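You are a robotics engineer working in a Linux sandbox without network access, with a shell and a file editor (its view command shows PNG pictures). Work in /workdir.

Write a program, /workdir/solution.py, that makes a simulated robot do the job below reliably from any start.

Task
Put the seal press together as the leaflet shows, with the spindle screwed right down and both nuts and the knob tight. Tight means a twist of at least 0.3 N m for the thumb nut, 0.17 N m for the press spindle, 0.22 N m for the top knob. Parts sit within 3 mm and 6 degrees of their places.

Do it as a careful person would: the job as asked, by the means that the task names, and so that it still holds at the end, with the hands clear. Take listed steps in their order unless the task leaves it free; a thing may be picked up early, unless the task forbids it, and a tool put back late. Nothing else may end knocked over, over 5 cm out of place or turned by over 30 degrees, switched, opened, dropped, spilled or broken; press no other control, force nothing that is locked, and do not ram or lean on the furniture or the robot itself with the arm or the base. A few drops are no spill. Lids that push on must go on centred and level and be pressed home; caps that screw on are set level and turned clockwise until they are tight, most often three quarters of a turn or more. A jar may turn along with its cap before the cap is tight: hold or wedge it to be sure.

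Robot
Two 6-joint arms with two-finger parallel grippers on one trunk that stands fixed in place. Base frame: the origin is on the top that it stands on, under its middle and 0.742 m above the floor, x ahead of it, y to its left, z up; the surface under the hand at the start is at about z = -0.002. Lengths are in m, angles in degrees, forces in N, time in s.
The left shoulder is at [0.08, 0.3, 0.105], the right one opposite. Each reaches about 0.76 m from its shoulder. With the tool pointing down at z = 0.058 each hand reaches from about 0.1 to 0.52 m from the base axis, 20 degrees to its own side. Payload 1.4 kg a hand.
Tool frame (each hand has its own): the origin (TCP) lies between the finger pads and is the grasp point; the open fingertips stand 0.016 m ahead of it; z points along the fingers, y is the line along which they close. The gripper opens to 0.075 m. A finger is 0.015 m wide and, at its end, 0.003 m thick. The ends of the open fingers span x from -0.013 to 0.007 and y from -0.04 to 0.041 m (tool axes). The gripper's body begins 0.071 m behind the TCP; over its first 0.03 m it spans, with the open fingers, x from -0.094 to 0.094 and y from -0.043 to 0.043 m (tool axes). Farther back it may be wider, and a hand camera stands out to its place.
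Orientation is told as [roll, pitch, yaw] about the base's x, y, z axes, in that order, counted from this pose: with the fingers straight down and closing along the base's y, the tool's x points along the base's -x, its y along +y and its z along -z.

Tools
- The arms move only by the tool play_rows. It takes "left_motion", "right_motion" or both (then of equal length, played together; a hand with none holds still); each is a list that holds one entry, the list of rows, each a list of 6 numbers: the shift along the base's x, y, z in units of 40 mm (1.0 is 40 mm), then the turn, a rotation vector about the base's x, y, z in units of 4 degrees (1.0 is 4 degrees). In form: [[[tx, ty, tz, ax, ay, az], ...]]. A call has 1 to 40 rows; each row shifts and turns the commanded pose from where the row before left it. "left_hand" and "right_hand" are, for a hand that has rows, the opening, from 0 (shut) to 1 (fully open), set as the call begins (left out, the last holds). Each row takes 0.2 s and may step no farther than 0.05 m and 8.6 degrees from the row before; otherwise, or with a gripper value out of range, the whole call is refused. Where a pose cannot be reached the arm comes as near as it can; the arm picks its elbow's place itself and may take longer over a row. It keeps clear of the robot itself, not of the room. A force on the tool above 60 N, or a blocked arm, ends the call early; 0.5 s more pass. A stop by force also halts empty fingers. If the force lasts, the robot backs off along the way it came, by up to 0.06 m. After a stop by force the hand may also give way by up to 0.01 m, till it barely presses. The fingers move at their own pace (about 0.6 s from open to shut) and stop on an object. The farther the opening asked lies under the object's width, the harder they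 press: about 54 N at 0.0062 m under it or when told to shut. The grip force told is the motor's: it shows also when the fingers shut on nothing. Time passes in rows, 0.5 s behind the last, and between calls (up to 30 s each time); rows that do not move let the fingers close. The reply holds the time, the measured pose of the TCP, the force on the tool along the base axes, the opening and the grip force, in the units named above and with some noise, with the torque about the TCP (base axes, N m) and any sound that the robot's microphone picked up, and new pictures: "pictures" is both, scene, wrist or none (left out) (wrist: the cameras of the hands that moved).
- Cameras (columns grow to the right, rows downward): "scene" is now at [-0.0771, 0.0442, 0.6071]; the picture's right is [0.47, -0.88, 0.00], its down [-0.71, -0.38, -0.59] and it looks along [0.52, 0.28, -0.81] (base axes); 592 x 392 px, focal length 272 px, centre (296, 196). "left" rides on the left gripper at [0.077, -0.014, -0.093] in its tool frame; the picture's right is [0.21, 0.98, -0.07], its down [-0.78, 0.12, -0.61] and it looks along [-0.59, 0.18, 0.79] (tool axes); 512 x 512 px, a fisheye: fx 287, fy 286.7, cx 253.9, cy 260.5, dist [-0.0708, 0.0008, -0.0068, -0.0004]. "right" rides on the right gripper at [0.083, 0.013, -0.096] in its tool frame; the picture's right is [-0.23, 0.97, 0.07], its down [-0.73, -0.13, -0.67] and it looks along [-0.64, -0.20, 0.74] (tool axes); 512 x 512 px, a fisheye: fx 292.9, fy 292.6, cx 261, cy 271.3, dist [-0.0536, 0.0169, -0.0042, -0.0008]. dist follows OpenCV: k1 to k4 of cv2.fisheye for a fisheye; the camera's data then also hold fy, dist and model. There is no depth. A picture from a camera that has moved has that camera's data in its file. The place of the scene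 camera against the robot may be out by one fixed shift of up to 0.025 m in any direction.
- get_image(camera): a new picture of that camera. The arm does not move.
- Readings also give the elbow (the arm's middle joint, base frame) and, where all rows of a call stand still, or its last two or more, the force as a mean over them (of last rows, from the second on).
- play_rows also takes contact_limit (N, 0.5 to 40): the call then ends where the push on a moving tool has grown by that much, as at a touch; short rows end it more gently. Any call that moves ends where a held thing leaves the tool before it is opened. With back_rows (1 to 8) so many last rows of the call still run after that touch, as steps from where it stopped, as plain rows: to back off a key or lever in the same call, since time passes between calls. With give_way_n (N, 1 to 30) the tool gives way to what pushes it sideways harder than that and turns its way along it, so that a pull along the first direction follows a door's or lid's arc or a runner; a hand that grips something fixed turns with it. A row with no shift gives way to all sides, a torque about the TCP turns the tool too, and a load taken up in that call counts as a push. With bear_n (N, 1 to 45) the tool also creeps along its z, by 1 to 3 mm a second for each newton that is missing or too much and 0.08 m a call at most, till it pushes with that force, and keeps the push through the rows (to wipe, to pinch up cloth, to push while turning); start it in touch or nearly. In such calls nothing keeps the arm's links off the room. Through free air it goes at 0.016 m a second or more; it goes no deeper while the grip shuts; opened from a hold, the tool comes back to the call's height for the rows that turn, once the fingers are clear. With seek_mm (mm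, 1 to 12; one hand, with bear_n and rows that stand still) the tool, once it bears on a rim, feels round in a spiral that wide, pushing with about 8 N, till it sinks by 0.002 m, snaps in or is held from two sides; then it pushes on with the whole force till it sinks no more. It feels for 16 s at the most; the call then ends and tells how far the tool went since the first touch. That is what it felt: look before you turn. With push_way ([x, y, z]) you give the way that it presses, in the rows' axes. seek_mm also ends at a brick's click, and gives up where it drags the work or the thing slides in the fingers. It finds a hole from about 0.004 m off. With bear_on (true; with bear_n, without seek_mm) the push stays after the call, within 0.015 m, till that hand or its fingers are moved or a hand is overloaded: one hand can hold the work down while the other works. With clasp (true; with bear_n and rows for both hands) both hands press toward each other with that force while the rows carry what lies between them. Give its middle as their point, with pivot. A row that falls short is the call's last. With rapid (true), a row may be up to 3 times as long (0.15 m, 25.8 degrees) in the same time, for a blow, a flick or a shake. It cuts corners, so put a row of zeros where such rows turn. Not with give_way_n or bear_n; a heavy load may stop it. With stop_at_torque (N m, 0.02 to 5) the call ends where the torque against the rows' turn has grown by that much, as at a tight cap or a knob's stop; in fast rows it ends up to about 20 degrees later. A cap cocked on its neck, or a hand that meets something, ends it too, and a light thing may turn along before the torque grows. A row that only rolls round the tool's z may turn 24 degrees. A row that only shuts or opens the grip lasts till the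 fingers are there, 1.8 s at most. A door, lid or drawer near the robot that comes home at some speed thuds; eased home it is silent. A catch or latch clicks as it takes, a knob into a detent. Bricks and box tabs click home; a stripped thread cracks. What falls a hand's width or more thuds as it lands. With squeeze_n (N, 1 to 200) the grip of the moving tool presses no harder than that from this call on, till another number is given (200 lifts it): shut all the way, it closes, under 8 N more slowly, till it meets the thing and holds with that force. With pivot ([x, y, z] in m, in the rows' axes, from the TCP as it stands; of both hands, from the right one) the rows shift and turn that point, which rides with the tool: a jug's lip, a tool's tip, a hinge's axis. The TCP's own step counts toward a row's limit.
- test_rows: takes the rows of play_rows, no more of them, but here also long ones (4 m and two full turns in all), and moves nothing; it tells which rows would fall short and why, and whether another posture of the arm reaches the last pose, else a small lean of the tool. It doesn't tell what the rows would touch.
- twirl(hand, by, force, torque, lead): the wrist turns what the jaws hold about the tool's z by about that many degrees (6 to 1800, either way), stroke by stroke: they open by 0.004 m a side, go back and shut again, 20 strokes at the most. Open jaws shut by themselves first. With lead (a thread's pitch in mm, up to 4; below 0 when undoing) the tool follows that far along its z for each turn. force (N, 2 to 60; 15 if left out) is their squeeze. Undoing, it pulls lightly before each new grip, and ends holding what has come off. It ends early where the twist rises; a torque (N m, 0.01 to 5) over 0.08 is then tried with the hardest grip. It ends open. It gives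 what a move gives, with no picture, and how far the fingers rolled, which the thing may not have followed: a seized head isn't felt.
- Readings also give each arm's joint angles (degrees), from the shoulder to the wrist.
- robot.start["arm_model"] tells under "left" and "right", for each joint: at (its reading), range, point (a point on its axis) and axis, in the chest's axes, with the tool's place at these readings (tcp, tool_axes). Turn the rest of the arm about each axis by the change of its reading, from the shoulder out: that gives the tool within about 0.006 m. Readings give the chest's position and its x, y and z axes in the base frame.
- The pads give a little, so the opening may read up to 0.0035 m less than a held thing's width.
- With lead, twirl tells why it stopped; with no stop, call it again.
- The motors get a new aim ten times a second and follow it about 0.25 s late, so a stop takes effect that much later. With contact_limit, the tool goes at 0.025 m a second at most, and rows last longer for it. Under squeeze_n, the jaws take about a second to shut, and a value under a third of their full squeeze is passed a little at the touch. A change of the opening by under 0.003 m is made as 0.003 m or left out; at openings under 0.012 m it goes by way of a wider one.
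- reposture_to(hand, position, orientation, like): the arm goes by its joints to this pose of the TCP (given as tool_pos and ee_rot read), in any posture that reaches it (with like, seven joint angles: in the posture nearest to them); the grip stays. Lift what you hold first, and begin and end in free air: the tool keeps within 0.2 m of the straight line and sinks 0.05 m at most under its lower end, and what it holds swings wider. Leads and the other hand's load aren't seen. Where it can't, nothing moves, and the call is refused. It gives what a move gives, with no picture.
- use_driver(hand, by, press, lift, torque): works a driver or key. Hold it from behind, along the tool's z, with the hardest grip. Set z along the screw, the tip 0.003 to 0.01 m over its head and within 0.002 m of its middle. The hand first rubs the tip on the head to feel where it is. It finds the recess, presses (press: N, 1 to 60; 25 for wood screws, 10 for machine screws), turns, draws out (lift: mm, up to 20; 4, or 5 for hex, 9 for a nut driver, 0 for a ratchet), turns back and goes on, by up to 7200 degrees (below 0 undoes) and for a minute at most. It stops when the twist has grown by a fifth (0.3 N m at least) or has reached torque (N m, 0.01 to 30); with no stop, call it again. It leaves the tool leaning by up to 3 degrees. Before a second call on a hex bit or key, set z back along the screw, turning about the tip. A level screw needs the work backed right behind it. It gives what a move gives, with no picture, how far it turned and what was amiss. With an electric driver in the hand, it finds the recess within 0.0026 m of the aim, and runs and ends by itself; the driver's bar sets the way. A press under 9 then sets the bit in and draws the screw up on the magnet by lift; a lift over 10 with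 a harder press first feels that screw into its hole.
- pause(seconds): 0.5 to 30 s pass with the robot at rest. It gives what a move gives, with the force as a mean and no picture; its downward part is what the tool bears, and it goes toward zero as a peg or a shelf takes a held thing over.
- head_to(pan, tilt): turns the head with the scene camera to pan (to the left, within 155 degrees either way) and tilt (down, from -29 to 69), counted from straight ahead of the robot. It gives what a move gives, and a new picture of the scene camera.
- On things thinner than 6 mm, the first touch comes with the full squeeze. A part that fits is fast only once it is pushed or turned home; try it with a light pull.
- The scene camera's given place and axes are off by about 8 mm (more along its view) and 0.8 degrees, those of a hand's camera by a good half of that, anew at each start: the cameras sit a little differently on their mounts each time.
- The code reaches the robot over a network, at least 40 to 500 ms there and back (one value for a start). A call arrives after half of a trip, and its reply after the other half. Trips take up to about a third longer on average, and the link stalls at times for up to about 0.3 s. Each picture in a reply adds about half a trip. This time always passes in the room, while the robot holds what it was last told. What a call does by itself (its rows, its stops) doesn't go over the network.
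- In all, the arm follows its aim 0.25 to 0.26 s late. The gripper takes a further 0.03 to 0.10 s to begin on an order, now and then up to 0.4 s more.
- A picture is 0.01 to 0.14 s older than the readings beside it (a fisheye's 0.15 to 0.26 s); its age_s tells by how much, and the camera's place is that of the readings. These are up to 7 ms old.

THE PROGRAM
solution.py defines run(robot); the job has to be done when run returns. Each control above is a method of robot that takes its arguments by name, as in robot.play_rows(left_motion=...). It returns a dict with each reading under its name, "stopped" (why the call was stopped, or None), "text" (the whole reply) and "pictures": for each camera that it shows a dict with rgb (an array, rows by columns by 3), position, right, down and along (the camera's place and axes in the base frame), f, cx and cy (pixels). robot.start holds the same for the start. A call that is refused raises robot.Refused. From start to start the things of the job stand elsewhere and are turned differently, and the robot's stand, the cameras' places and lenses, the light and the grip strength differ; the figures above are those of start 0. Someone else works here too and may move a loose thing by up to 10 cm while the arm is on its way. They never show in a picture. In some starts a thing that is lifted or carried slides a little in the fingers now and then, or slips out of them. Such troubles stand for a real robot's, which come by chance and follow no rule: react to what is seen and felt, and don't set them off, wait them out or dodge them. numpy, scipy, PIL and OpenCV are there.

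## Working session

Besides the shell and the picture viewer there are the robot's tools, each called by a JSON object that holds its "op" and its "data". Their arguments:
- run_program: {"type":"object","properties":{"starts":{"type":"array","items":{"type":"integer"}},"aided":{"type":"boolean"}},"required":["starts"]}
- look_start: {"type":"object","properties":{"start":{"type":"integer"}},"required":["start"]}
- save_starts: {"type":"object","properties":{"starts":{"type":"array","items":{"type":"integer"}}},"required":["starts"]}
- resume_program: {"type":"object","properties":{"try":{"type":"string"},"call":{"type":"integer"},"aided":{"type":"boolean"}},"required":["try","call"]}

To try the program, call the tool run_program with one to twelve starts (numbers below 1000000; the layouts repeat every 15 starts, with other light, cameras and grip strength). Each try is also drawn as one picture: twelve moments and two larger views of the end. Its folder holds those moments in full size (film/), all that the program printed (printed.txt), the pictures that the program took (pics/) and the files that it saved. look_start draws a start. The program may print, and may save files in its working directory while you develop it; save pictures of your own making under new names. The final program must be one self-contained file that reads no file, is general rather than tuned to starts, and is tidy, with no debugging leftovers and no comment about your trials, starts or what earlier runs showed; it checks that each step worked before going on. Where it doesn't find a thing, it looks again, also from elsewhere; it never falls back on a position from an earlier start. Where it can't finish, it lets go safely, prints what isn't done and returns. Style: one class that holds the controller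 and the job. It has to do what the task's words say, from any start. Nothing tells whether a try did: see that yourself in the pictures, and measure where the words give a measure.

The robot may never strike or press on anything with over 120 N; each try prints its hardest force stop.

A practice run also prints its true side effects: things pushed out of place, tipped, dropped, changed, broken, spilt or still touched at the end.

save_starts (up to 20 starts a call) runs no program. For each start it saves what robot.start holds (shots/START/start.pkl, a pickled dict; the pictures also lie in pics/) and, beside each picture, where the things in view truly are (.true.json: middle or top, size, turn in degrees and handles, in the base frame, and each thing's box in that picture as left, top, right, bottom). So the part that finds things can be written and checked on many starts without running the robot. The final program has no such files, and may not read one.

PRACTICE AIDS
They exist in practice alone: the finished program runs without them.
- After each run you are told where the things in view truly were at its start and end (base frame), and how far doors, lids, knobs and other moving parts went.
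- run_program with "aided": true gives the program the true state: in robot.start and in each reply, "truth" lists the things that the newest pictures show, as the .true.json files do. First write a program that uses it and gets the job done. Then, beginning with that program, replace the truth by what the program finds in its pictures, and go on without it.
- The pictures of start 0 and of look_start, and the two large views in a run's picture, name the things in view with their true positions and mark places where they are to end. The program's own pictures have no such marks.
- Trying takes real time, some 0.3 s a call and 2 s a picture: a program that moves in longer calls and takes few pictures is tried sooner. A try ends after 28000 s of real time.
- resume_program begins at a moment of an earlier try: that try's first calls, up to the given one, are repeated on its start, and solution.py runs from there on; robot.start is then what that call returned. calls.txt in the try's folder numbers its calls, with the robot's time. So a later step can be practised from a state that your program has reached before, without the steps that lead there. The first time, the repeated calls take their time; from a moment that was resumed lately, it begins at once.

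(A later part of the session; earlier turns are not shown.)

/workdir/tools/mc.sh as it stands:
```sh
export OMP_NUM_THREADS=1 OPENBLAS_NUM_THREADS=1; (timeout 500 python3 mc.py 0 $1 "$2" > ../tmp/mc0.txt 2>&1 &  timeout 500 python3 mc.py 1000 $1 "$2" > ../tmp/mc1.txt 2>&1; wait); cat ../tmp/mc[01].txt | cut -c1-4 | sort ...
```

```bash
cd /workdir && cat src/50_core.py
```

```text
# ---------------------------------------------------------------- the controller and the job

class SealPress:
    """Trouble that a step can't get over is raised as RuntimeError."""

    def __init__(self, robot):
        self.robot, self.reply = robot, robot.start
        self.mean, self.doubt = np.zeros(0), np.zeros((0, 0))
        self.size_slot, self.table_slot = self.unknown([0.05], 1), self.unknown([0.006], -0.003)
        self.head = Record(shift=self.unknown([0.014] * 3), mount=self.unknown([0.008, 0.008, 0.012] + [0.8 * DEG] * 3))
        self.arms = [self.new_arm(hand) for hand in HANDS]
        *self.kit, self.stand_in = (Record(kind=kind, slot=self.unknown(np.zeros(6)), rest=None, found=False, fitted=False,
                                           fallen=False, upended=False, trail=[]) for kind in (*KIT, None))
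        self.base, self.worker = self.kit[0], None
        self.done, self.backdrop, self.furniture = [], [], list(NECK)
        for arm in self.arms:
            x, y = arm.foot[:2] / MM
            self.furniture += [box("robot", 76, 204, -20, 22, x, y, 20), lathe("robot", [(48, 0), (48, 70)], x, y, 12),
                               lathe("robot", [(62, 70), (62, 145)], x, y, 12)]

    # ------------------------------------------------------------ the estimate (an iterated Kalman filter)

    def unknown(self, spread, value=0):
        slot = slice(len(self.mean), len(self.mean) + len(spread))
        self.mean, self.doubt = np.pad(self.mean, (0, len(spread))), np.pad(self.doubt, (0, len(spread)))
        self.forget(slot, spread)
        self.mean[slot] = value
        return slot

    def forget(self, slot, spread, kept=0.0):
        self.mean[slot] *= kept
        self.doubt[slot] *= kept
        self.doubt[:, slot] *= kept
        self.doubt[slot, slot] += (1 - kept ** 2) * np.diag(np.square(spread))

    def linearise(self, function):
        values = function(self.mean + np.eye(len(self.mean) + 1, len(self.mean), -1) * 1e-6)
        return values[0], (values[1:] - values[0]).T / 1e-6

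    def learn(self, miss, noise, gate=np.inf):
        """Takes in that miss(state) is zero within the noise, unless that is too unlikely."""
        before = self.mean
        for _ in range(3):
            value, slopes = self.linearise(miss)
            value = value + slopes @ (before - self.mean)
            expected = slopes @ self.doubt @ slopes.T + noise
            gain = np.linalg.solve(expected, slopes @ self.doubt).T
            self.mean = before - gain @ value
        self.surprise = value @ np.linalg.solve(expected, value)
        if self.surprise > gate:
            self.mean = before
            return False
        rest = np.eye(len(before)) - gain @ slopes
        self.doubt = rest @ self.doubt @ rest.T + gain @ noise @ gain.T
        return True

    @property
    def size(self):
        return self.mean[self.size_slot][0]

    @property
    def mm(self):
        """One millimetre of the shapes, at the size of this kit."""
        return self.size * MM

    @property
    def things(self):
        """All that has been seen. A thing that isn't found any more counts as lying where it last was."""
        return [thing for thing in self.kit if thing.rest is not None]

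    def new_arm(self, hand):
        told = told_tool(self.reply, hand)
        foot = np.array(self.reply["chest position"]) + [*self.reply["arm_model"][hand]["point"][0][:2], 0]
        joints = solve_joints(shift(*-foot) @ told)
        arm = Record(hand=hand, foot=foot, joints=joints, aim=joints, side=np.zeros(6), held=None, width=FULL_OPENING,
                     lens=inverse(told) @ told_camera(self.reply["pictures"][hand]), lessons=0,
                     parking=PARKING * [np.sign(foot[1]), 1, 1, 1, 1, 1],
                     offset=self.unknown(np.array([0.7, 1, 1, 5, 1.5, 1.5]) * DEG), shift=self.unknown([0.03] * 3),
                     give=self.unknown(np.array([0, 0.08, 0.15, 0.5, 1, 0]) * DEG, np.array([0, 0.07, 0.2, 0.7, 1.5, 0]) * DEG),
                     play=self.unknown([0.07 * DEG] * 6), drift=self.unknown([0.12 * DEG] * 6),
                     mount=self.unknown([0.004] * 3 + [0.45 * DEG] * 3))
        home = skeleton(HOME)[-1][:3, 3] + foot
        self.learn(lambda state: self.tool(arm, HOME, state)[..., :3, 3] - home, np.eye(3) * 0.005 ** 2)
        return arm

    def joint_errors(self, arm, joints, state):
        return (state[..., arm.offset] + state[..., arm.drift] + state[..., arm.give] * weight_torques(joints)
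                - state[..., arm.play] * arm.side)

    def links(self, arm, joints, state):
        foot = pose(position=arm.foot + state[..., arm.shift])
        return [foot @ frame for frame in skeleton(joints + self.joint_errors(arm, joints, state))]

    def tool(self, arm, joints=None, state=None):
        """Where the tool truly is when the joints read so."""
        return self.links(arm, arm.joints if joints is None else joints, self.mean if state is None else state)[-1]

    def posture(self, arm, tool):
        """What the joints have to read for the tool truly to be there."""
        joints = solve_joints(shift(*-arm.foot - self.mean[arm.shift]) @ tool)
        return joints - self.joint_errors(arm, joints - self.mean[arm.offset], self.mean)

    def nearest_posture(self, arm, tool):
        """The same within the joints' ranges: the tool leans, if it must, rather than miss its place."""
        leans = np.outer(np.arange(29) ** 2 * 0.04 * DEG, (1, -1)).ravel()
        axis = turn(Z, heading(tool[:3, 3] - arm.foot))[:3, 1]
        options = self.posture(arm, pose((turn(axis, leans) @ tool)[:, :3, :3], tool[:3, 3]))
        allowed = options.clip(*LIMITS)
        return allowed[(np.abs(allowed - options)[:, 1:4].sum(1) + 0.1 * np.abs(leans)).argmin()]

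    def camera(self, picture, state=None):
        state, arm = self.mean if state is None else state, picture["arm"]
        if arm is None:
            return pose(position=state[..., self.head.shift]) @ nudge(told_camera(picture), state[..., self.head.mount])
        return nudge(self.tool(arm, picture["joints"], state) @ arm.lens, state[..., arm.mount])

    def support(self, thing, state):
        """The frame that a thing moves with: a hand's, the base's or the table's."""
        for arm in self.arms:
            if arm.held is thing:
                return self.tool(arm, state=state)
        return self.place(self.base, state) if thing.fitted else shift(z=state[..., self.table_slot][..., 0])

    def place(self, thing, state=None):
        state = self.mean if state is None else state
        return self.support(thing, state) @ nudge(thing.rest, state[..., thing.slot])

    def expect(self, thing, place, spread):
        """From now on the thing is thought to be there, give or take spread (mm and degrees, in its support's axes)."""
        thing.rest = inverse(self.support(thing, self.mean)) @ place
        self.forget(thing.slot, np.zeros(6))
        back, pivot = thing.rest[:3, :3].T, Z * MIDDLES[thing.kind]
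        steps = np.block([[back, np.cross(pivot, back.T).T], [0 * back, back]]) * spread * ([MM] * 3 + [DEG] * 3)
        self.doubt[thing.slot, thing.slot] = steps @ steps.T

    def middle(self, thing):
        return carry(self.place(thing), Z * MIDDLES[thing.kind] * self.size)

    def solids(self, things):
        return [part for thing in things for part in moved(SHAPES[thing.kind], self.place(thing), self.size)]

    def leaflet_and_wall(self):
        return self.backdrop and moved(self.backdrop, self.place(self.base))

    # ------------------------------------------------------------ looking

    def fingers(self, arm):
        return [part for side, shape in FINGERS.items() for part in moved(shape, shift(y=side * arm.width / 2))]

    def limbs(self, arm, joints):
        frames = self.links(arm, joints, self.mean)
        return [part for link, shape in LIMBS.items() for part in moved(shape, frames[link])]

    def develop(self, shot, arm=None):
        """A picture, brightened if it is dim, with its linear light and the mask of what the lens and the hand leave free."""
        rgb = cv2.convertScaleAbs(shot["rgb"], alpha=130 / np.clip(np.percentile(shot["rgb"].mean(2), 70), 80, 130))
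        light = cv2.GaussianBlur((rgb / np.float32(160)) ** 2.2, (0, 0), 0.7)
        picture = dict(shot, rgb=rgb, arm=arm, light=light, joints=arm and arm.joints)
        picture["lit"] = np.pad(np.ones(np.subtract(light.shape[:2], 6), np.uint8), 3)
        if arm:
            rim = turn(Z, np.arange(90) * 4 * DEG) @ turn(Y, 63 * DEG)
            picture["lit"] &= cv2.fillConvexPoly(0 * picture["lit"], project(picture, rim[:, :3, 2]).astype(np.int32), 1)
        picture["free"] = picture["lit"].copy()
        for other in self.arms:
            shape = moved(self.fingers(arm) + PALM, self.tool(arm)) if other is arm else self.limbs(other, other.joints)
            blot(picture["free"], picture, shape, inverse(self.camera(picture)))
        return picture

    def look(self, arm):
        self.follow(arm, [arm.aim], pictures="wrist")
        return self.develop(self.reply["pictures"][arm.hand], arm)

    def sight_fingers(self, picture):
        """Learns how the camera sits on the hand."""
        arm = picture["arm"]

        def view(state):
            return inverse(nudge(arm.lens, state[..., arm.mount]))
        fit = self.match(picture, self.fingers(arm), view, picture["lit"])
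        if fit and fit.score > 0.55:
            self.learn(lambda state: gap(fit.frame, view(state)), self.fit_noise(fit, 0.004) * 3, 40)

    def match(self, picture, shape, view, free, around=()):
        """The best fit of a shape near where view(state) expects it in the camera's axes."""
        frame = prior = view(self.mean)
        slopes = self.linearise(lambda state: gap(prior, view(state)))[1]
        doubt = slopes @ self.doubt @ slopes.T + np.diag(np.square([0.3 * MM] * 3 + [0.15 * DEG] * 3))
        marks, random = outline(shape, inverse(prior)[:3, 3], around), np.random.default_rng(0)
        edges = find_edges(picture, marks, prior, 2, free)
        if edges is None:
            return None
        blur = np.sqrt(np.percentile(((edges.slopes @ doubt) * edges.slopes).sum(1), 80))
        shares, reaches = ((2, 0.4, 0.1), (8, 5, 3)) if blur > 4 else ((2,), (4, 3))
        for share in shares:
            steps = random.multivariate_normal(np.zeros(6), share * doubt, int(np.clip(share * blur ** 2 / 2, 3 * len(shares), 60)))
            steps[0] = 0
            fits = [fit_outline(picture, marks, nudge(frame, step), prior, 4 * doubt, reaches, free) for step in steps]
            if not any(fits):
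                return None
            frame = max(filter(None, fits), key=lambda fit: fit.support.sum() * fit.score).frame
            marks = outline(shape, inverse(frame)[:3, 3], around)
        return fit_outline(picture, marks, frame, prior, 9 * doubt, (3, 2, 2), free)

    @staticmethod
    def fit_noise(fit, size_error):
        sight = inverse(fit.frame)[:3, 3] * size_error
        noise = 2 * np.linalg.inv(fit.knowledge + np.eye(6)) + np.diag(np.square([0.1 * MM] * 3 + [0.05 * DEG] * 3))
        noise[:3, :3] += np.outer(sight, sight)
        return noise

    def view_of(self, thing, picture):
        """For a state, the pose in the camera's axes that a thing of size 1 would need to look like this one."""
        return lambda state: rescaled(inverse(self.camera(picture, state)) @ self.place(thing, state), 1 / state[..., self.size_slot])

    def take_in(self, thing, picture, fit):
        view, noise = self.view_of(thing, picture), self.fit_noise(fit, 0.008 if thing.kind in ROUND else 0.002)
        return self.learn(lambda state: gap(fit.frame, view(state)), noise, 40)

    def trace(self, thing, picture):
        """The fit of a thing's outline near where it is expected, or None if it is hidden."""
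        others = self.solids(other for other in self.kit if other.found and other is not thing) + self.leaflet_and_wall()
        around = moved(others, rescaled(inverse(self.place(thing)), 1 / self.size), 1 / self.size)
        fit = self.match(picture, SHAPES[thing.kind], self.view_of(thing, picture), picture["free"], around)
        return fit if fit and fit.shown > 0.3 and fit.length.sum() > (40 if picture["arm"] else 20) else None

    def sight(self, thing, picture, strictness=0.8):
        """Looks for a thing where it is expected and learns from it. Tells whether it is there, or None if it is hidden."""
        fit = self.trace(thing, picture)
        return fit and bool(fit.score > strictness * FAINT.get(thing.kind, 0.7)) and self.take_in(thing, picture, fit)

    def sight_parts(self, picture, reach=0.3):
        """Sights what lies near the camera. A loose thing that isn't at its place no longer counts as found."""
        eye, held = self.camera(picture)[:3, 3], picture["arm"] and picture["arm"].held
        for thing in self.kit[1:]:
            if thing.found and thing is not held and norm(self.middle(thing) - eye) < reach:
                thing.found = self.sight(thing, picture) is not False or thing.fitted

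    def sight_all(self, picture, reach=0.3):
        if norm(self.middle(self.base) - self.camera(picture)[:3, 3]) < reach + 0.15:
            self.sight(self.base, picture)
        self.sight_parts(picture, reach)

    # ------------------------------------------------------------ moving

    def call(self, name, **arguments):
        try:
            self.reply = getattr(self.robot, name)(**arguments)
        except self.robot.Refused as refusal:
            raise RuntimeError(f"the robot refused a call ({refusal})") from refusal
        for arm in self.arms:
            joints = solve_joints(shift(*-arm.foot) @ told_tool(self.reply, arm.hand)) - PLAY * arm.side
            if norm(joints - arm.joints) > 0.1 * DEG:
                self.forget(arm.drift, [0.12 * DEG] * 6, 0.85 * np.exp(-norm(joints - arm.joints)))
            arm.joints, arm.width = joints, self.reply[arm.hand + "_grip_width"]

    def follow(self, arm, path, opening=None, **options):
        """Plays one row for each posture. A joint that turns back is sent across its dead band at once."""
        aims = [arm.aim + DEAD_BAND * arm.side]
        for joints in path:
            arm.side = np.clip(arm.side + (joints - arm.aim) / (0.04 * DEG), -1, 1)
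            arm.aim = joints
            aims.append(joints + DEAD_BAND * arm.side)
        tools = skeleton(np.array(aims))[-1]
        turns = Rotation.from_matrix((tools[1:] @ inverse(tools[:-1]))[:, :3, :3]).as_rotvec()
        rows = []
        for row in np.c_[np.diff(tools[:, :3, 3], axis=0) / 0.04, turns / (4 * DEG)]:
            count = int(max(norm(row[:3]) / 1.24, norm(row[3:]) / 2.14) / (3 if options.get("rapid") else 1)) + 1
            rows += [(row / count).tolist()] * count
        if opening is not None:
            options[arm.hand + "_hand"] = float(np.clip(opening / FULL_OPENING, 0, 1))
        for first in range(0, len(rows), 40):
            self.call("play_rows", **{arm.hand + "_motion": [rows[first:first + 40]]}, **options)
            if self.reply["stopped"]:
                arm.aim = arm.joints
                return False
        return True

    def line(self, arm, goal, stride=0.3):
        """Postures along the straight way from the present aim to a pose of the tool."""
        start = self.tool(arm, arm.aim)
        tools = nudge(start, np.linspace(0, 1, 7)[1:, None] * gap(start, goal))
        return spread_rows([arm.aim, *(self.nearest_posture(arm, tool) for tool in tools)], stride)

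    def glide(self, arm, path, opening=None, rows=40):
        """Follows a path that ought to be free, so many rows at a time. If the hand meets something, it backs off."""
        path = np.vstack([arm.aim, path])
        for first in range(1, len(path), rows):
            stop = None if self.follow(arm, path[first:first + rows], opening) else self.reply["stopped"]
            if norm(self.reply[arm.hand + "_force"]) > BLOCKED:
                stop = "met something"
                self.follow(arm, spread_rows([arm.aim, path[max(norm(path - arm.joints).argmin() - 2, 0)]], 0.4))
            if stop:
                raise RuntimeError(f"the {arm.hand} arm {stop}")
        arm.aim = arm.joints

    def close_in(self, arm, goal):
        self.glide(arm, self.line(arm, goal, 0.13), rows=2)

    def move_by(self, arm, way):
        self.glide(arm, self.line(arm, shift(*way) @ self.tool(arm)))

    def grip(self, arm, opening, squeeze=200):
        self.follow(arm, [arm.aim], opening, squeeze_n=squeeze)

    def body(self, arm, path, width):
        """Beads that cover the arm at each posture, and their radii."""
        frames = self.links(arm, np.asarray(path), self.mean)
        finger_beads = FINGER_BEADS + [0, width / 2, 0, 0]
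        lens = nudge(arm.lens, self.mean[arm.mount]) @ shift(z=-0.008)
        groups = {**ARM_BEADS, 6: np.vstack([HAND_BEADS, finger_beads, finger_beads * [1, -1, 1, 1], [*lens[:3, 3], 0.019]])}
        return (np.concatenate([carry(frames[link], group[:, :3]) for link, group in groups.items()], 1),
                np.concatenate([group[:, 3] for group in groups.values()]))

    def obstacles(self, arm, *spared):
        """The solids that an arm has to keep off while the other is parked; the table is the last."""
        things = (thing for thing in self.things if not any(thing is free for free in (arm.held, *spared)))
        other = self.other(arm)
        return [*self.furniture, *self.leaflet_and_wall(), *self.limbs(other, other.parking), *self.solids(things),
                *moved(TABLE, shift(z=self.mean[self.table_slot][0]))]

    def other(self, arm):
        return self.arms[arm is self.arms[0]]

    def clearance(self, arm, path, obstacles, width=None):
        points, radii = self.body(arm, path, arm.width if width is None else width)
        if arm.held:
            load = np.vstack([part.points[::9] for part in self.solids([arm.held])])
            load = carry(self.tool(arm, np.asarray(path)) @ inverse(self.tool(arm)), load)
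            points, radii = np.concatenate([points, load], 1), np.pad(radii, (0, load.shape[1]))
        return room_between(points, radii, obstacles)

    def travel(self, arm, goal, opening=None):
        """Goes to a posture by the shortest of some ways that keeps well clear of everything."""
        if goal is not arm.parking:
            self.park(self.other(arm))
        start, obstacles, width = arm.aim, self.obstacles(arm), max(arm.width, opening or 0)
        routes = [[start, goal]]
        for height, radius in product((0.24, 0.3, 0.36, 0.42), (0.5, 0.36, 0.27, 0.18)):
            first, second = hoist(start, height, radius), hoist(goal, height, radius)
            routes += [[start, *stops, goal] for stops in ([first], [second], [first, second])
                       if joint_room(np.array(stops)).min() > -DEG]
        best, best_spare = None, -np.inf
        for route in sorted(routes, key=lambda route: norm(np.diff(route, axis=0)[:, :4]).sum()):
            path = np.vstack([start, spread_rows(route, 0.35)])
            room = self.clearance(arm, path, obstacles, width)
            along = np.arange(len(path)) * 0.002
            wanted = np.minimum(0.025, np.minimum(0.7 * room[0] + along, 0.7 * room[-1] + along[::-1]))
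            spare = (room - wanted)[1:].min()
            if spare > best_spare:
                best, best_spare = route, spare
            if spare >= 0:
                break
        if best_spare < -0.02:
            raise RuntimeError("no clear way for the arm")
        stride, rows = (0.25, 2) if best_spare < 0 or min(room[[0, -1]]) < 0.004 else (0.7 if arm.held else 1, 40)
        self.glide(arm, spread_rows(best, stride), opening, rows)
        if np.abs(arm.joints - goal).max() > 4 * DEG:
            self.glide(arm, spread_rows([arm.aim, goal], 0.4))

    def park(self, arm):
        if np.abs(arm.joints - arm.parking).max() > 6 * DEG:
            self.travel(arm, arm.parking)

    def settle(self, arm, goal, way=-Z):
        """Goes to a pose nearby so that every joint ends ready to move on along way, without slack."""
        behind = 0.8 * min(way @ (self.tool(arm) - goal)[:3, 3], 0)
        abreast, joints, onward = (self.nearest_posture(arm, shift(*along * way) @ goal) for along in (behind, 0, 0.01))
        side = np.where(np.abs(onward - joints) > 0.1 * DEG, np.sign(onward - joints), np.where(arm.side < 0, -1, 1))
        back = joints - side * 1.5 * DEAD_BAND
        corners = [arm.aim, abreast, back] if behind < -0.008 else [arm.aim, back]
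        self.glide(arm, np.clip([*spread_rows(corners, 0.2), back, (back + joints) / 2, joints], *LIMITS))
```

```bash
cd /workdir/tools && MOVED=1 ./mc.sh 40 knob,nut,spindle 200 10
```

```text
     80 ok #
```

```bash
cd /workdir && cat src/10_geometry.py src/20_shapes.py src/45_parts.py
```

```text
"""Puts the seal press together: counter die, sleeves, die plate, bridge, nuts, spindle, fly arm, knob.

Every thing is a few convex solids whose outline is fitted to the pictures. All fits feed one
least-squares estimate of the arms' errors, the cameras' mounts, the size of the kit and the places of
the things. The arms are soft, so touch is read from how far the hand stays behind its aim.
"""
from contextlib import suppress
from itertools import product
from types import SimpleNamespace as Record

import cv2
import numpy as np
from scipy.spatial import ConvexHull
from scipy.spatial.transform import Rotation

MM = 1e-3
DEG = np.pi / 180
HANDS = ("left", "right")
X, Y, Z = np.eye(3)


# ---------------------------------------------------------------- poses and cameras

def pose(rotation=np.eye(3), position=(0, 0, 0)):
    """Homogeneous transforms; like the other helpers here it also takes stacks."""
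    rotation, position = np.asarray(rotation, float), np.asarray(position, float)
    result = np.zeros(np.broadcast_shapes(rotation.shape[:-2], position.shape[:-1]) + (4, 4))
    result[..., :3, :3], result[..., :3, 3], result[..., 3, 3] = rotation, position, 1
    return result


def shift(x=0, y=0, z=0):
    return pose(position=np.stack(np.broadcast_arrays(x, y, z), -1))


def turn(axis, angle=1.0):
    vectors = np.asarray(angle, float)[..., None] * axis
    return pose(Rotation.from_rotvec(vectors.reshape(-1, 3)).as_matrix().reshape(vectors.shape + (3,)))


def inverse(frame):
    back = np.swapaxes(frame[..., :3, :3], -1, -2)
    return pose(back, -(back @ frame[..., :3, 3:])[..., 0])


def carry(frame, points):
    """Points given in a frame, in the axes in which that frame is given."""
    origin = frame[:3, 3] if frame.ndim == 2 else frame[..., None, :3, 3]
    return np.asarray(points, float) @ np.swapaxes(frame[..., :3, :3], -1, -2) + origin


def nudge(frame, step):
    return frame @ pose(position=step[..., :3]) @ turn(step[..., 3:])


def gap(first, second):
    """The step, in the first frame's axes, that nudges it onto the second."""
    change = inverse(first) @ second
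    return np.concatenate([change[..., :3, 3], Rotation.from_matrix(change[..., :3, :3]).as_rotvec()], -1)


def norm(vectors):
    return np.sqrt((np.asarray(vectors) ** 2).sum(-1))


def unit(vectors):
    return vectors / (norm(vectors)[..., None] + 1e-15)


def heading(vector):
    return np.arctan2(vector[..., 1], vector[..., 0])


def wrap(angle, period=2 * np.pi):
    return (angle + period / 2) % period - period / 2


def rescaled(frame, factor):
    return pose(frame[..., :3, :3], frame[..., :3, 3] * factor)


DOWN = turn(Y, np.pi)


def lens_gain(picture, angle):
    return np.polyval([*picture["dist"][::-1], 1], np.minimum(angle ** 2, 1.7))


def project(picture, points):
    """Pixels of points that are given in the camera's axes."""
    if picture.get("model") == "fisheye":
        radius = norm(points[..., :2]) + 1e-12
        angle = np.arctan2(radius, points[..., 2])
        gain = angle * lens_gain(picture, angle) / radius
    else:
        gain = 1 / np.maximum(points[..., 2], 0.02)
    focus = np.array([picture["f"], picture.get("fy", picture["f"])])
    return points[..., :2] * gain[..., None] * focus + [picture["cx"] - 0.5, picture["cy"] - 0.5]


def sight_lines(picture, pixels):
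    """The ways, in the camera's axes, in which pixels look."""
    focus = np.array([picture["f"], picture.get("fy", picture["f"])])
    flat = (np.asarray(pixels, float) - [picture["cx"] - 0.5, picture["cy"] - 0.5]) / focus
    angle = np.arctan(norm(flat))
    if picture.get("model") == "fisheye":
        for _ in range(8):
            angle = norm(flat) / lens_gain(picture, angle)
    return np.concatenate([unit(flat) * np.sin(angle)[..., None], np.cos(angle)[..., None]], -1)


def told_camera(picture):
    axes = np.array([picture["right"], picture["down"], picture["along"]]).T
    return pose(Rotation.from_matrix(axes).as_matrix(), picture["position"])


def told_tool(reply, hand):
    spin = Rotation.from_euler("xyz", reply[hand + "_ee_rot"], degrees=True)
    return pose(spin.as_matrix(), reply[hand + "_tool_pos"]) @ DOWN


def sample(image, pixels):
    pixels = np.asarray(pixels, np.float32)
    return cv2.remap(image, pixels[..., 0], pixels[..., 1], cv2.INTER_LINEAR, borderMode=cv2.BORDER_REPLICATE)


# ---------------------------------------------------------------- shapes (in mm, for a kit of size 1)

def solid(paint, corners, spacing=2.2):
    """A convex solid with its faces' planes and with points strung along its edges."""
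    corners = np.asarray(corners, float) * MM
    hull = ConvexHull(corners, qhull_options="Qt C-1e-9")
    planes, face = np.unique(hull.equations.round(7), axis=0, return_inverse=True)
    face = face.ravel()
    marks = []
    for (index, triangle), side in product(enumerate(hull.simplices), range(3)):
        faces = face[index], face[hull.neighbors[index, side]]
        if faces[0] < faces[1]:
            start, end = corners[np.delete(triangle, side)]
            count = int(norm(end - start) / (spacing * MM)) + 1
            run = (end - start) / count
            marks += [[*(start + run * (step + 0.5)), *run, *faces] for step in range(count)]
    marks = np.array(marks)
    middle = corners.mean(0)
    return Record(paint=paint, corners=corners, middle=middle, radius=norm(corners - middle).max(), planes=planes,
                  points=marks[:, :3], runs=marks[:, 3:6], faces=marks[:, 6:].astype(int))


def lathe(paint, profile, x=0, y=0, sides=24):
    angles = np.arange(sides) * 2 * np.pi / sides
    gain = 3 / (2 + np.cos(np.pi / sides))
    return solid(paint, [[x + gain * r * np.cos(a), y + gain * r * np.sin(a), z] for r, z in profile for a in angles])


def disc(paint, radius, z, x=0, y=0, sides=24):
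    return lathe(paint, [(radius, z - 0.05), (radius, z + 0.05)], x, y, sides)


def box(paint, length, width, low, high, x=0, y=0, spacing=2.2):
    return solid(paint, list(product((x - length / 2, x + length / 2), (y - width / 2, y + width / 2), (low, high))),
                 spacing)


def moved(shape, frame, size=1.0):
    grown = frame @ np.diag([size, size, size, 1])
    result = []
    for part in shape:
        normals = part.planes[:, :3] @ frame[:3, :3].T
        result.append(Record(paint=part.paint, corners=carry(grown, part.corners), middle=carry(grown, part.middle),
                             planes=np.c_[normals, size * part.planes[:, 3] - normals @ frame[:3, 3]],
                             radius=size * part.radius, points=carry(grown, part.points),
                             runs=part.runs @ grown[:3, :3].T, faces=part.faces))
    return result


def finger(side):
    cuts = [[(x, side * y, z) for x in (6.5, back) for y in (inner, outer)] for z, back, inner, outer in
            ((13.6, -5.5, -0.17, 2.87), (-12.3, -28.2, 0.54, 7.5), (-55.3, -68.6, 4, 25.4), (-66, -68.6, 4, 25.4))]
    return [solid("finger", cuts[0] + cuts[1]), solid("finger", cuts[1] + cuts[2] + cuts[3])]


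POSTS = (-62, 62)
BALL = [(15 * np.sin(a), 12 - 14.9 * np.cos(a)) for a in (np.arange(8) + 0.5) * np.pi / 8]
FINGERS = {side: finger(side) for side in (-1, 1)}
SHAPES = {
    "base": [box("green", 219.8, 89.6, 0.7, 14.7), disc("steel", 27.9, 21.9, sides=36), disc("green", 20.7, 22, sides=36),
             *(disc("steel", 5.4, 19.2, x, y, 12) for x in (-98.1, 98.1) for y in (-32.1, 32.1)),
             *(lathe("steel", [(6.9, 22), (6.9, 83.7), (5.9, 84.7)], x, sides=16) for x in POSTS),
             *(lathe("steel", [(3.9, 84.7), (3.9, 108.1), (3.1, 108.9)], x, sides=16) for x in POSTS)],
    "die": [lathe("copper", [(19.5, 0), (20, 1), (20, 17.2), (19.2, 18)], sides=32)],
    "sleeve": [lathe("red", [(12.5, 0), (12.5, 34)]), disc("hole", 7.5, 34)],
    "plate": [box("polish", 156, 41.6, 14.2, 28.3), lathe("black", [(10.9, 28.3), (10.9, 34)]),
              lathe("brass", [(19.8, 0), (19.8, 14.2)]), *(disc("hole", 7.8, z, x) for x in POSTS for z in (14.2, 28.3))],
    "bridge": [box("green", 156, 35.7, 0, 18.1), lathe("brass", [(14.9, 18.1), (14.9, 22.3)]), disc("hole", 8.6, 22.3),
               disc("hole", 8.6, 0), *(disc("hole", 4.8, z, x, sides=12) for x in POSTS for z in (0, 18.1))],
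    "nut": [lathe("brass", [(13.5, 5.3), (14.2, 6), (14.2, 15.3), (13.5, 16)], sides=32), lathe("brass", [(8, 0), (8, 5.3)]),
            disc("hole", 4.2, 0, sides=12)],
    "spindle": [lathe("steel", [(15.1, 29.8), (15.8, 30.5), (15.8, 49.2), (15.1, 49.9)], sides=32),
                lathe("thread", [(7.3, 0), (7.3, 29.8)], sides=16), box("square", 11.3, 11.3, 49.9, 58.4),
                lathe("square", [(3.8, 58.4), (3.8, 66.2), (3.2, 66.8)], sides=16)],
    "fly arm": [box("black", 146, 15.8, 0, 9.8), box("black", 25.9, 25.9, 0, 9.9),
                *(lathe("brass", BALL, x, sides=18) for x in (-82, 82))],
    "knob": [lathe("black", [(10, 10.6), (14.4, 11.8), (14.4, 23), (13.4, 24.6), (6, 28)]), lathe("black", [(9.8, 0), (9.8, 10.6)])],
    "block": [box("wood", 60, 60, 0, 35.4)],
}
PALE = ("steel", "thread", "square", "polish", "wood")  # paints that may look much like the table
ROUND = ("die", "sleeve", "nut", "knob", "spindle")



# ---------------------------------------------------------------- the parts (in mm, for a kit of size 1)

def part(grip, width, seat, gates, squeeze=200, pitch=0, twist=0):
    """grip: height at which it is held. seat and gates: height of its foot when it is home, and where it may catch on
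    the way there. twist: what counts as tight (N m)."""
    return Record(grip=grip, width=width, seat=seat, gates=gates, squeeze=squeeze, pitch=pitch, twist=twist)


PARTS = {
    "die": part(16, 40, 16, (22,)),
    "sleeve": part(25, 25, 22, (109, 84), squeeze=20),
    "plate": part(20, 42, 42, (95, 70)),
    "bridge": part(10, 36, 84, (109,)),
    "nut": part(11, 27.2, 102, (109,), pitch=1.25, twist=0.3),
    "spindle": part(41, 31, 76, (106,), pitch=2, twist=0.17),
    "fly arm": part(8.5, 26, 127, (143, 135)),
    "knob": part(17.5, 29, 136, (143,), pitch=1.25, twist=0.22),
}
STEPS = (("die", 0), ("sleeve", -62), ("sleeve", 62), ("plate", 0), ("bridge", 0), ("nut", -62), ("nut", 62),
         ("spindle", 0), ("fly arm", 0), ("knob", 0))
MIDDLES = {"base": 0, "block": 17.5 * MM, **{kind: PARTS[kind].grip * MM for kind in PARTS}}
KIT = ("base", "bridge", "fly arm", "plate", "block", "die", "sleeve", "sleeve", "knob", "nut", "nut", "spindle")
FACES = {"spindle": (90, 0), "sleeve": (0, 90), "knob": (0, 68, 90), "nut": (0, 90, 180), "die": (0, 90),
         "plate": (0, 90, 180), "bridge": (0, 90, 180), "fly arm": (0, 80, 180)}  # how far it may lie tipped over
HEIGHTS = {"plate": 34, "bridge": 22.3, "fly arm": 10}  # of the long parts, at their middles
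FAINT = {"spindle": 0.52, "block": 0.6, "bridge": 0.62, "plate": 0.66}  # the share of the outline that has to show, where it is low
CAPS = ("nut", "knob")  # they stay on only once their thread has caught
SPINDLE_THREAD = 16  # the spindle rests less than this above its seat before it is screwed in
HOME_WITHIN = 0.0028
ENDS = {"plate": (-66, 66), "bridge": (-66, 66), "fly arm": (-82, 82)}
HOSTS = {"spindle": "bridge", "fly arm": "spindle", "knob": "spindle"}
SEARCH = [0.75 * MM * n ** 0.65 * np.array([np.cos(2.4 * n), np.sin(2.4 * n)]) for n in (0, *range(15))]  # a spiral


def tipped(kind, face, slope=0):
    """The pose of a thing, from its middle, that has tipped over that far. Long things roll about their length, and slope
    where they lean on something."""
    return turn(Y, slope * DEG) @ turn(Y if kind in ROUND else X, face * DEG) @ shift(z=-MIDDLES[kind])


def is_leaning(kind, place):
    return kind in HEIGHTS and abs(place[2, 0]) > 0.12
```

```bash
cd /workdir && cat src/60_find.py; cat tools/dev.py
```

```text
    # ------------------------------------------------------------ finding things

    def unexplained(self, picture):
        """The mask of what is neither the robot nor a thing already found, and the mask of the table in that."""
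        mask, eye, backdrop = picture["free"].copy(), self.camera(picture), self.leaflet_and_wall()
        blot(mask, picture, self.furniture, inverse(eye), 2)
        table = blot(mask, picture, self.solids(thing for thing in self.kit if thing.found), inverse(eye), 1).copy()
        rows, columns = np.nonzero(table)
        ways = sight_lines(picture, np.c_[columns, rows]) @ eye[:3, :3].T
        points = eye[:3, 3] - ways * eye[2, 3] / np.minimum(ways[:, 2:], -1e-3)
        table[rows, columns] = self.within(points, 0.85) & (room_between(points[:, None], 0, backdrop[1:]) > 0)
        return mask, blot(table, picture, backdrop[:1], inverse(eye), 2)

    def within(self, points, reach):
        return (np.min([norm(points[:, :2] - arm.foot[:2]) for arm in self.arms], 0) < reach) & (points[:, 0] > -0.12)

    def resting(self, kind, face, points, spins, slope=0):
        """Poses of a thing that lies on that face with its middle over these points."""
        rest = rescaled(tipped(kind, face, slope), self.size)
        height = self.mean[self.table_slot][0] - min(part.corners[:, 2].min() for part in moved(SHAPES[kind], rest, self.size))
        height += 5.5 * self.mm * (kind == "spindle" and face == 0)
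        if kind != "base":
            on_base = (np.abs(carry(inverse(self.place(self.base)), points)[:, :2]) < np.array([110, 45]) * self.mm).all(1)
            height = height + 14.7 * self.mm * on_base
        return shift(points[:, 0], points[:, 1], height) @ turn(Z, spins) @ rest

    def guesses(self, kind, face, slope, picture, maps, points):
        """The few places among these points where the colours look most like that thing, each with the points tested."""
        lean, on_side = tipped(kind, face, slope), bool(face % 180 or slope)
        core, probes = ({paint: carry(inverse(lean), tops) for paint, tops in top_points(moved(SHAPES[kind], lean), *extent).items()}
                        for extent in ((0.04 if kind == "base" else 0.021, 10), (0.2, 48)))

        def score(marks, spots, spin):
            frames = inverse(self.camera(picture)) @ self.resting(kind, face, spots, spin, slope)
            return paint_shares(picture, maps, marks, rescaled(frames, 1 / self.size)).prod(0) ** (1 / len(marks))
        likely = points[np.argsort(-score(core, points, 0))[:1000]]
        spins = [0] if kind in ROUND and not on_side else np.arange(0, 180 * (1 + on_side), 7.5) * DEG
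        scores = np.array([score(probes, likely, spin) for spin in spins])
        for _ in range(4):
            spin, index = np.unravel_index(scores.argmax(), scores.shape)
            for flip in (0, np.pi)[:(scores[spin, index] > 0.3) * (1 + on_side)]:
                yield self.resting(kind, face, likely[[index]], spins[spin] + flip, slope)[0], probes
            scores[:, norm(likely - likely[index]) < 0.025] = 0

    def judge(self, kind, picture, maps, free, place, probes):
        """How strongly the picture shows such a thing near that place (0 if it doesn't), with the place and the fit."""
        self.stand_in.kind = kind
        askew = 6 if is_leaning(kind, place) else 1.5
        self.expect(self.stand_in, place, (5, 5, 1.5 + askew, askew, askew, 12 if kind in ROUND else 6))
        view, own = self.view_of(self.stand_in, picture), np.zeros(len(self.mean), bool)
        own[self.stand_in.slot] = own[self.size_slot] = True
        fit = self.match(picture, SHAPES[kind], lambda state: view(np.where(own, state, self.mean)), free)
        if fit is None or fit.shown < 0.6 or fit.length.sum() < 20:
            return 0, place, fit
        fit.colours = paint_shares(picture, maps, probes, fit.frame[None])[1:, 0]
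        spare = fit.score - FAINT.get(kind, 0.7) - (abs(place[2, 2]) < 0.9 and kind != "spindle") * 9 / fit.length.sum()
        merit = (spare + 0.25) * fit.shown * fit.length.sum() * norm(fit.frame[:3, 3]) * np.sqrt(fit.colours.mean())
        return merit * (spare > 0 and fit.colours.min() > 0.22), place, fit

    def discover(self, picture, things):
        """Looks for these things in a picture: anywhere, or round where they last were."""
        (free, table), eye = self.unexplained(picture), self.camera(picture)
        if table.sum() < 2000:
            return
        maps = paint_maps(picture, table, 0.08 * picture["f"] / eye[2, 3])
        grid = np.array(list(product(np.arange(-0.1, 0.85, 0.004), np.arange(-0.9, 0.9, 0.004), [0.01])))
        near = norm(grid - eye[:3, 3]) < max(2.2 * eye[2, 3] - 0.12, 0.33)
        grid = grid[near & self.within(grid, 0.75 if self.base.found else 0.47)]
        hints = cv2.dilate(np.max([maps[paint] for paint in PAINTS if paint != "polish"], 0) * table, np.ones((5, 5)))
        pixels = project(picture, carry(inverse(eye), grid)).round().astype(int).clip(0, np.subtract(free.shape[::-1], 1))
        hints = hints[pixels[:, 1], pixels[:, 0]]
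        points = grid[np.argsort(-hints)[:min(np.count_nonzero(hints > 0.25), 20000)]]
        for thing in things:
            merit, place, fit = 0, None, None
            faces = FACES[thing.kind] if thing.fallen or thing.kind in ROUND else (0,)
            for slope, face in product((0, 30) if thing.fallen and thing.kind in HEIGHTS else (0,), faces):
                mask, spots = table, points if thing.rest is None else points[norm(points - self.middle(thing)) < 0.15]
                if (thing.kind, face) == ("spindle", 0):  # it stands only in its block
                    mask, spots = picture["free"], np.array([self.middle(block) for block in self.things if block.kind == "block"])
                elif slope:  # it leans on the press
                    mask, spots = picture["free"], grid[norm(grid - self.middle(self.base)) < 0.16]
                shown = {paint: np.where(free if paint == "hole" else mask, values, 0.25) for paint, values in maps.items()}
                for guess in self.guesses(thing.kind, face or 180 * thing.upended, slope, picture, shown, spots) if len(spots) else ():
                    trial = self.judge(thing.kind, picture, shown, free | mask, *guess)
                    if trial[0] > merit:
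                        merit, place, fit = trial
            if merit:
                self.welcome(thing, place, picture, fit)
                table &= blot(free, picture, self.solids([thing]), inverse(self.camera(picture)), 1)

    def welcome(self, thing, place, picture, fit):
        """Takes a thing as found, and gives up smaller ones that were only a piece of it."""
        for askew in [0] if thing is self.base else [1.5, 12][int(is_leaning(thing.kind, place)):1 + thing.fallen]:
            if not thing.found:
                self.expect(thing, place, (60, 60, askew, askew, askew, 20))
                thing.found = self.take_in(thing, picture, fit)
        for other in self.things:
            if (KIT.index(other.kind) > KIT.index(thing.kind) and not other.fitted
                    and room_between(self.middle(other)[None, None], 0, self.solids([thing]))[0] < 0.003):
                other.found, other.rest = False, None

    def review(self, picture):
        self.sight_all(picture, 0.3 if picture["arm"] else 2)
        if not all(thing.found for thing in self.kit):
            self.discover(picture, [thing for thing in self.kit if not thing.found])

    # ------------------------------------------------------------ viewpoints

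    def overview(self, pan):
        for arm in self.arms:
            self.park(arm)
        self.call("head_to", pan=pan, tilt=53)
        return self.develop(self.reply["pictures"]["scene"])

    def view(self, arm, point, height, roll=0, tilt=0):
        """A picture of a point from about that height above it, with the hand turned about so."""
        bearing = heading(point - arm.foot)
        rolls, tilts, backs, ups = np.array(list(product(np.arange(-100, 101, 25) * DEG, np.arange(0, 46, 15) * DEG,
                                                         (-0.1, -0.04, 0, 0.05, 0.1, 0.2), (0, 0.04)))).T
        frames = shift(*point) @ shift(z=height + ups) @ turn(Z, bearing) @ shift(-backs)
        tools = frames @ turn(Y, -tilts) @ turn(Z, rolls) @ DOWN
        postures = self.posture(arm, tools)
        sights = unit(carry(inverse(tools), [point])[:, 0] - arm.lens[:3, 3])
        cost = (np.abs(rolls - roll) + np.abs(tilts - tilt) + 4 * np.abs(backs) + 5 * ups
                + 8 * np.maximum(norm(sights - unit(np.array([-0.3, 0, 1]))) - 0.2, 0))
        cost[joint_room(postures) < 2 * DEG] = np.inf
        order = np.argsort(cost)[:min(100, np.isfinite(cost).sum())]
        margin = 0.02 if arm.lessons > 2 else 0.035
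        clear = order[self.clearance(arm, postures[order], self.obstacles(arm), FULL_OPENING) > margin] if len(order) else []
        if not len(clear):
            raise RuntimeError("there is no place to look from")
        self.travel(arm, postures[clear[0]], None if arm.held else FULL_OPENING)
        return self.look(arm)

    def arm_for(self, point):
        """The working arm, unless the point is much nearer to the other and far from it."""
        return min(self.arms, key=lambda arm: max(norm((point - arm.foot)[:2]), 0.64 * (arm is not self.worker)))

    def train(self, arm):
        """Learns an arm's errors from five good views of the base."""
        for roll, tilt in ((0, 0), (-75, 0), (-50, 30), (25, 30), (75, 0), (25, 0), (-25, 15), (50, 15), (-50, 0), (0, 30)):
            if arm.lessons < 5:
                picture = self.view(arm, self.middle(self.base), 0.16, roll * DEG, tilt * DEG)
                self.sight_fingers(picture)
                if self.sight(self.base, picture):
                    self.sight_parts(picture)
                    arm.lessons += 1
        if arm.lessons < 3:
            raise RuntimeError(f"the {arm.hand} hand's camera does not show the base")

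    def lookouts(self, hint):
        """Pictures from more and more places, beginning round a point."""
        spots = [carry(shift(*arm.foot[:2]) @ turn(Z, bearing * DEG), X * radius)
                 for arm, radius, bearing in product(self.arms, (0.2, 0.52), (-45, 0, 45))]
        for count, point in enumerate([hint, *sorted(spots, key=lambda spot: norm(spot - hint))]):
            if count % 4 == 1:
                yield self.overview((0, 20, -20)[count // 4])
            with suppress(RuntimeError):
                yield self.view(self.arm_for(point), point, 0.16, (0, 50, -50)[count % 3] * DEG)

    def survey(self):
        """Finds the base, the leaflet and the loose things, and gets to know the arm that is nearer to the base."""
        for pan in (0, 25, -25, 0):
            picture = self.overview(pan)
            self.discover(picture, [self.base])
            if self.base.found:
                break
            self.base.rest = None
        else:
            raise RuntimeError("the base of the press is not to be seen")
        self.place_leaflet(picture)
        self.discover(picture, self.kit[1:])
        self.worker = min(self.arms, key=lambda arm: norm(arm.foot - self.middle(self.base)))
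        self.train(self.worker)
        self.place_leaflet(picture)
        pictures = self.lookouts(self.tool(self.worker, self.worker.parking)[:3, 3] * [1, 1, 0])
        while len(self.things) < len(self.kit) and (picture := next(pictures, None)):
            self.review(picture)

    def place_leaflet(self, picture):
        """Finds the leaflet, and takes the room behind it as walled off."""
        base = self.place(self.base)
        facing = turn(Z, np.pi * (base[:2, 1] @ (base - self.camera(picture))[:2, 3] < 0))
        front, width = find_leaflet(picture, inverse(self.camera(picture)) @ base @ facing)
        corners = [(x, y, z) for x in (-500, 500) for y, z in ((0, 0), (0, 15), (360, 632), (460, 0))]
        wall = box("wall", 4000, 2000, -100, 1500, 0, 1000 + (front[1, 3] + 0.45 * width) / MM, 500)
        self.backdrop = moved([solid("paper", corners, 40)], facing @ front, width) + moved([wall], facing)

    def locate(self, thing):
        """Finds a loose part, and looks at it from close by till two pictures in a row agree on how it lies."""
        pictures = self.lookouts(self.middle(self.base if thing.rest is None else thing) * [1, 1, 0])
        for attempt in range(24):
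            if thing.found or attempt == 0 and thing.rest is not None:
                place, known, thing.found = self.place(thing), thing.found, False
                arm = self.arm_for(self.middle(thing))
                self.train(arm)
                picture = self.view(arm, self.middle(thing), 0.09, (0, 50, -50)[attempt % 3] * DEG)
                self.review(picture)
                thing.found = thing.found or thing.rest is not None and bool(self.sight(thing, picture, 1))
                if known and thing.found and (norm((self.place(thing) - place)[:3, 2:].T) < (0.4, 0.04)).all():
                    return
            if not thing.found and (picture := next(pictures, None)):
                thing.rest = thing.rest if attempt < 1 else None
                self.review(picture)
        raise RuntimeError(f"the {thing.kind} is not to be found")


# ================================================================ development only
import glob, json, os, pickle, sys, time, traceback
cv2.setNumThreads(1)
np.set_printoptions(suppress=True, linewidth=200, precision=2)
NAMES = {"counter die": "die", "spring sleeve": "sleeve", "die plate": "plate", "press bridge": "bridge", "thumb nut": "nut",
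         "press spindle": "spindle", "fly arm": "fly arm", "top knob": "knob", "spindle block": "block"}
U6 = np.array([MM] * 3 + [DEG] * 3)


def shelve(index, reply):
    os.makedirs("my", exist_ok=True)
    for camera, p in reply["pictures"].items():
        if "rgb" in p:
            p["file"] = os.path.abspath(f"my/{index}_{camera}.png")
            cv2.imwrite(p["file"], p.pop("rgb")[..., ::-1])


class Dev(SealPress):
    out, log, depth = None, [], 0

    def say(self, *a):
        text = " ".join(map(str, a))
        text = text if "\n" in text else " ".join(text.replace("[ ", "[").replace(" ]", "]").replace(", ", " ").split()).replace("[ ", "[")
        print(f"[{len(Dev.log)} {self.reply.get('time', 0):.0f}s]" + " " * Dev.depth, text, file=Dev.out or sys.stdout, flush=True)

    def call(self, name, **k):
        if Dev.out and Dev.log:
            shelve(len(Dev.log), Dev.log[-1][2])
        super().call(name, **k)
        r = self.reply
        Dev.log.append((name, k, r))
        if r["stopped"]:
            self.say("STOPPED", name, r["stopped"])
        extra = [l for l in r["text"].split("\n") if l.split(":")[0] not in self.robot.start["text"] and "joints allow" not in l and "mean force" not in l and l != r["stopped"] and "stops so far" not in l]
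        if extra:
            self.say("TEXT", extra)
        if os.path.exists("/workdir/STOP"):
            raise KeyboardInterrupt

    def truth_of(self, thing):
        T = [t for t in self.reply.get("truth") or [] if NAMES.get(t["name"]) == thing.kind]
        if not T:
            return ""
        top = max(p.corners[:, 2].max() for p in SHAPES[thing.kind]) * self.size
        c = carry(self.place(thing), [0, 0, top / 2])
        t = min(T, key=lambda t: norm(t["centre"] - c))
        return f"err {((c - t['centre']) / MM).round(1)} true {t['centre']} yaw {t['yaw']} tilt {t['tilt']}"

    def match(self, picture, shape, view, free, around=()):
        self.last_prior = view(self.mean)
        self.last_fit = super().match(picture, shape, view, free, around)
        return self.last_fit

    def sight_fingers(self, picture):
        super().sight_fingers(picture)
        self.say("fingers", self.last_fit and round(self.last_fit.score, 2), round(self.surprise), self.mean[picture["arm"].mount] / U6)

    def sight(self, thing, picture, *a, **k):
        self.surprise, self.last_fit = -1, None
        ok = super().sight(thing, picture, *a, **k)
        f = self.last_fit
        if f is not None:
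            held = any(a.held is thing for a in self.arms)
            self.note(thing, picture, f, ok)
            self.say("see", thing.kind, "held" * held, "OK" if ok else "no", f"sc {f.score:.2f} sh {f.shown:.2f} len {f.length.sum():.0f} d {norm(f.frame[:3, 3]):.2f} chi {self.surprise:.0f}",
                     (gap(self.last_prior, f.frame) / U6).round(1), self.truth_of(thing))
        return ok

    def note(self, thing, picture, f, ok):
        self.reply.setdefault("fits", []).append(dict(
            kind=thing.kind, ok=ok, frame=f.frame, prior=self.last_prior, score=f.score, pixels=f.pixels.astype(np.float32), support=(f.support / f.length).astype(np.float32),
            held=any(a.held is thing for a in self.arms), size=self.size, fitted=thing.fitted, camera=picture["arm"].hand if picture["arm"] else "scene", eye=self.camera(picture),
            free=cv2.imencode(".png", picture["free"])[1],
            around=[(o.kind, rescaled(inverse(self.place(thing)) @ self.place(o), 1 / self.size)) for o in self.things if o is not thing and o.found]))

    def status(self, thing, label=""):
        arm = self.worker
        T = inverse(self.place(self.base)) @ self.place(thing)
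        self.say(label, f"w {arm.width / MM:.1f} F {self.reply[arm.hand + '_force']} M {self.reply[arm.hand + '_ft_torque']}",
                 f"part {(T[:3, 3] / self.mm).round(1)} lag {((arm.aim - arm.joints) / DEG).round(1)} roll {arm.joints[5] / DEG:.0f}", self.truth_of(thing).split("true")[-1])

    def report(self):
        m = self.mean
        B = self.place(self.base)
        self.say("k", round(self.size, 4), "table", m[self.table_slot] / MM, "base", B[:3, 3] / MM, round(heading(B[:, 0]) / DEG, 2))
        for a in self.arms:
            if a.lessons:
                self.say(a.hand, "off", m[a.offset] / DEG, "shift", m[a.shift] / MM, "give", m[a.give][1:5] / DEG, "play", m[a.play] / DEG, "mount", m[a.mount] / U6)

    def mark(self, label, prefix="mark"):
        if not Dev.out:
            return
        state = {k: v for k, v in self.__dict__.items() if k not in ("robot", "reply", "last_fit")}
        key = (self.reply["time"], self.reply["left_tool_pos"], self.reply["right_tool_pos"])
        pickle.dump((key, state), open(f"{prefix}_{len(Dev.log):04d}_{label}.pkl", "wb"))
        prefix == "mark" and self.say("=== MARK", label, f"cpu {time.process_time():.0f} wall {time.time() - Dev.t0:.0f}")

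    def resume(self):
        r = self.robot.start
        best = []
        for p in glob.glob("/workdir/runs/*_start%s/mark_*.pkl" % os.getcwd().split("start")[-1]):
            key, state = pickle.load(open(p, "rb"))
            best.append((abs(key[0] - r["time"]) * 1e-4 + norm(np.r_[key[1], key[2]] - np.r_[r["left_tool_pos"], r["right_tool_pos"]]), p))
        e, p = min(best)
        self.say("resumed", p, e)
        self.__dict__.update(pickle.load(open(p, "rb"))[1])
        for t in self.kit:
            t.__dict__.setdefault("fallen", not t.found)
            t.__dict__.setdefault("trail", []), t.__dict__.setdefault("upended", False)
        return p

    def step(self, kind, x):
        self.mark(kind.replace(" ", ""))
        self.report()
        if len(self.done) >= OPT.get("steps", 99):
            raise KeyboardInterrupt
        return super().step(kind, x)

    def judge(self, kind, picture, *a):
        merit, place, fit = super().judge(kind, picture, *a)
        if fit is not None and hasattr(fit, "colours") and fit.score > 0.45:
            self.say("see cand", kind, f"face {np.arccos(place[2, 2].clip(-1, 1)) / DEG:.0f} m {merit:.2f} sc {fit.score:.2f} col {fit.colours.min():.2f} sh {fit.shown:.2f} len {fit.length.sum():.0f}", (place[:3, 3] / MM).round())
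        return merit, place, fit

    def welcome(self, thing, place, picture, fit):
        super().welcome(thing, place, picture, fit)
        self.note(thing, picture, fit, thing.found)
        self.say("FOUND", thing.kind, thing.found, f"face {np.arccos(place[2, 2].clip(-1, 1)) / DEG:.0f} sc {fit.score:.2f} col {fit.colours.min():.2f} len {fit.length.sum():.0f} chi {self.surprise:.0f}", (self.middle(thing) / MM).round(), self.truth_of(thing))

    def discover(self, picture, things):
        self.mark("look", "look")
        super().discover(picture, things)
        if not all(t.found for t in things):
            self.say("not found", [t.kind for t in things if not t.found])

    def recover(self):
        self.say("!!! TROUBLE", sys.exc_info()[1], "@", ">".join(f.name for f in traceback.extract_tb(sys.exc_info()[2]) if f.name != "outer"))
        super().recover()
        self.mark("recovered")


def traced(name):
    inner = getattr(Dev, name)

    def outer(self, *a, **k):
        def short(v):
            if isinstance(v, Record):
                return getattr(v, "hand", None) or getattr(v, "kind", "rec")
            if isinstance(v, np.ndarray):
                return str((v[:3, 3] / MM).round(1)) if v.shape == (4, 4) else str((v / DEG).round()) if v.shape == (6,) else str(v.round(3)) if v.size < 6 else f"arr{v.shape}"
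            if isinstance(v, (list, tuple)):
                return "(" + ",".join(map(short, v[:4])) + ")"
            return "pic" if isinstance(v, dict) else f"{v:.4f}" if isinstance(v, float) else "fn" if callable(v) else str(v)
        self.say(">", name, *map(short, a), *(f"{n}={short(v)}" for n, v in k.items()))
        Dev.depth += 1
        try:
            result = inner(self, *a, **k)
        finally:
            Dev.depth -= 1
        arm = next((v for v in a if isinstance(v, Record) and hasattr(v, "hand")), self.worker)
        info = ""
        if arm:
            info = f"w {arm.width / MM:.1f} F {self.reply[arm.hand + '_force']} M {self.reply[arm.hand + '_ft_torque']} tcp {(self.tool(arm)[:3, 3] / MM).round(1)}"
            if arm.held:
                T = inverse(self.place(self.base)) @ self.place(arm.held)
                info += f" part {(T[:3, 3] / self.mm).round(1)} tilt {(T[:2, 2] / DEG).round(1)} yaw {heading(T[:, 0]) / DEG:.1f}"
        thing = arm and (arm.held or next((v for v in a if isinstance(v, Record) and hasattr(v, "kind")), None))
        self.say("<", name, short(result), info, self.truth_of(thing).split("true")[-1] if thing else "")
        return result
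    setattr(Dev, name, outer)


OPT = {}
exec(open("/workdir/tools/opt.py").read())
for _name in OPT.get("trace", "").split():
    if hasattr(Dev, _name):
        traced(_name)


def run(robot):
    Dev.out, Dev.t0 = open("dev.txt", "w"), time.time()
    job = Dev.__new__(Dev)
    job.robot, job.reply = robot, robot.start
    try:
        if robot.start["time"] > 1:
            job.resume()
        else:
            job.__init__(robot)
        if "experiment" in OPT:
            OPT["experiment"](job)
        else:
            job.work()
    except BaseException:
        job.say(traceback.format_exc())
        print(traceback.format_exc()[-300:])
    job.mark("end")
    for index, (name, k, r) in enumerate([("start", {}, robot.start)] + Dev.log):
        shelve(index, r)
    pickle.dump([("start", {}, robot.start)] + Dev.log, open("log.pkl", "wb"))
```

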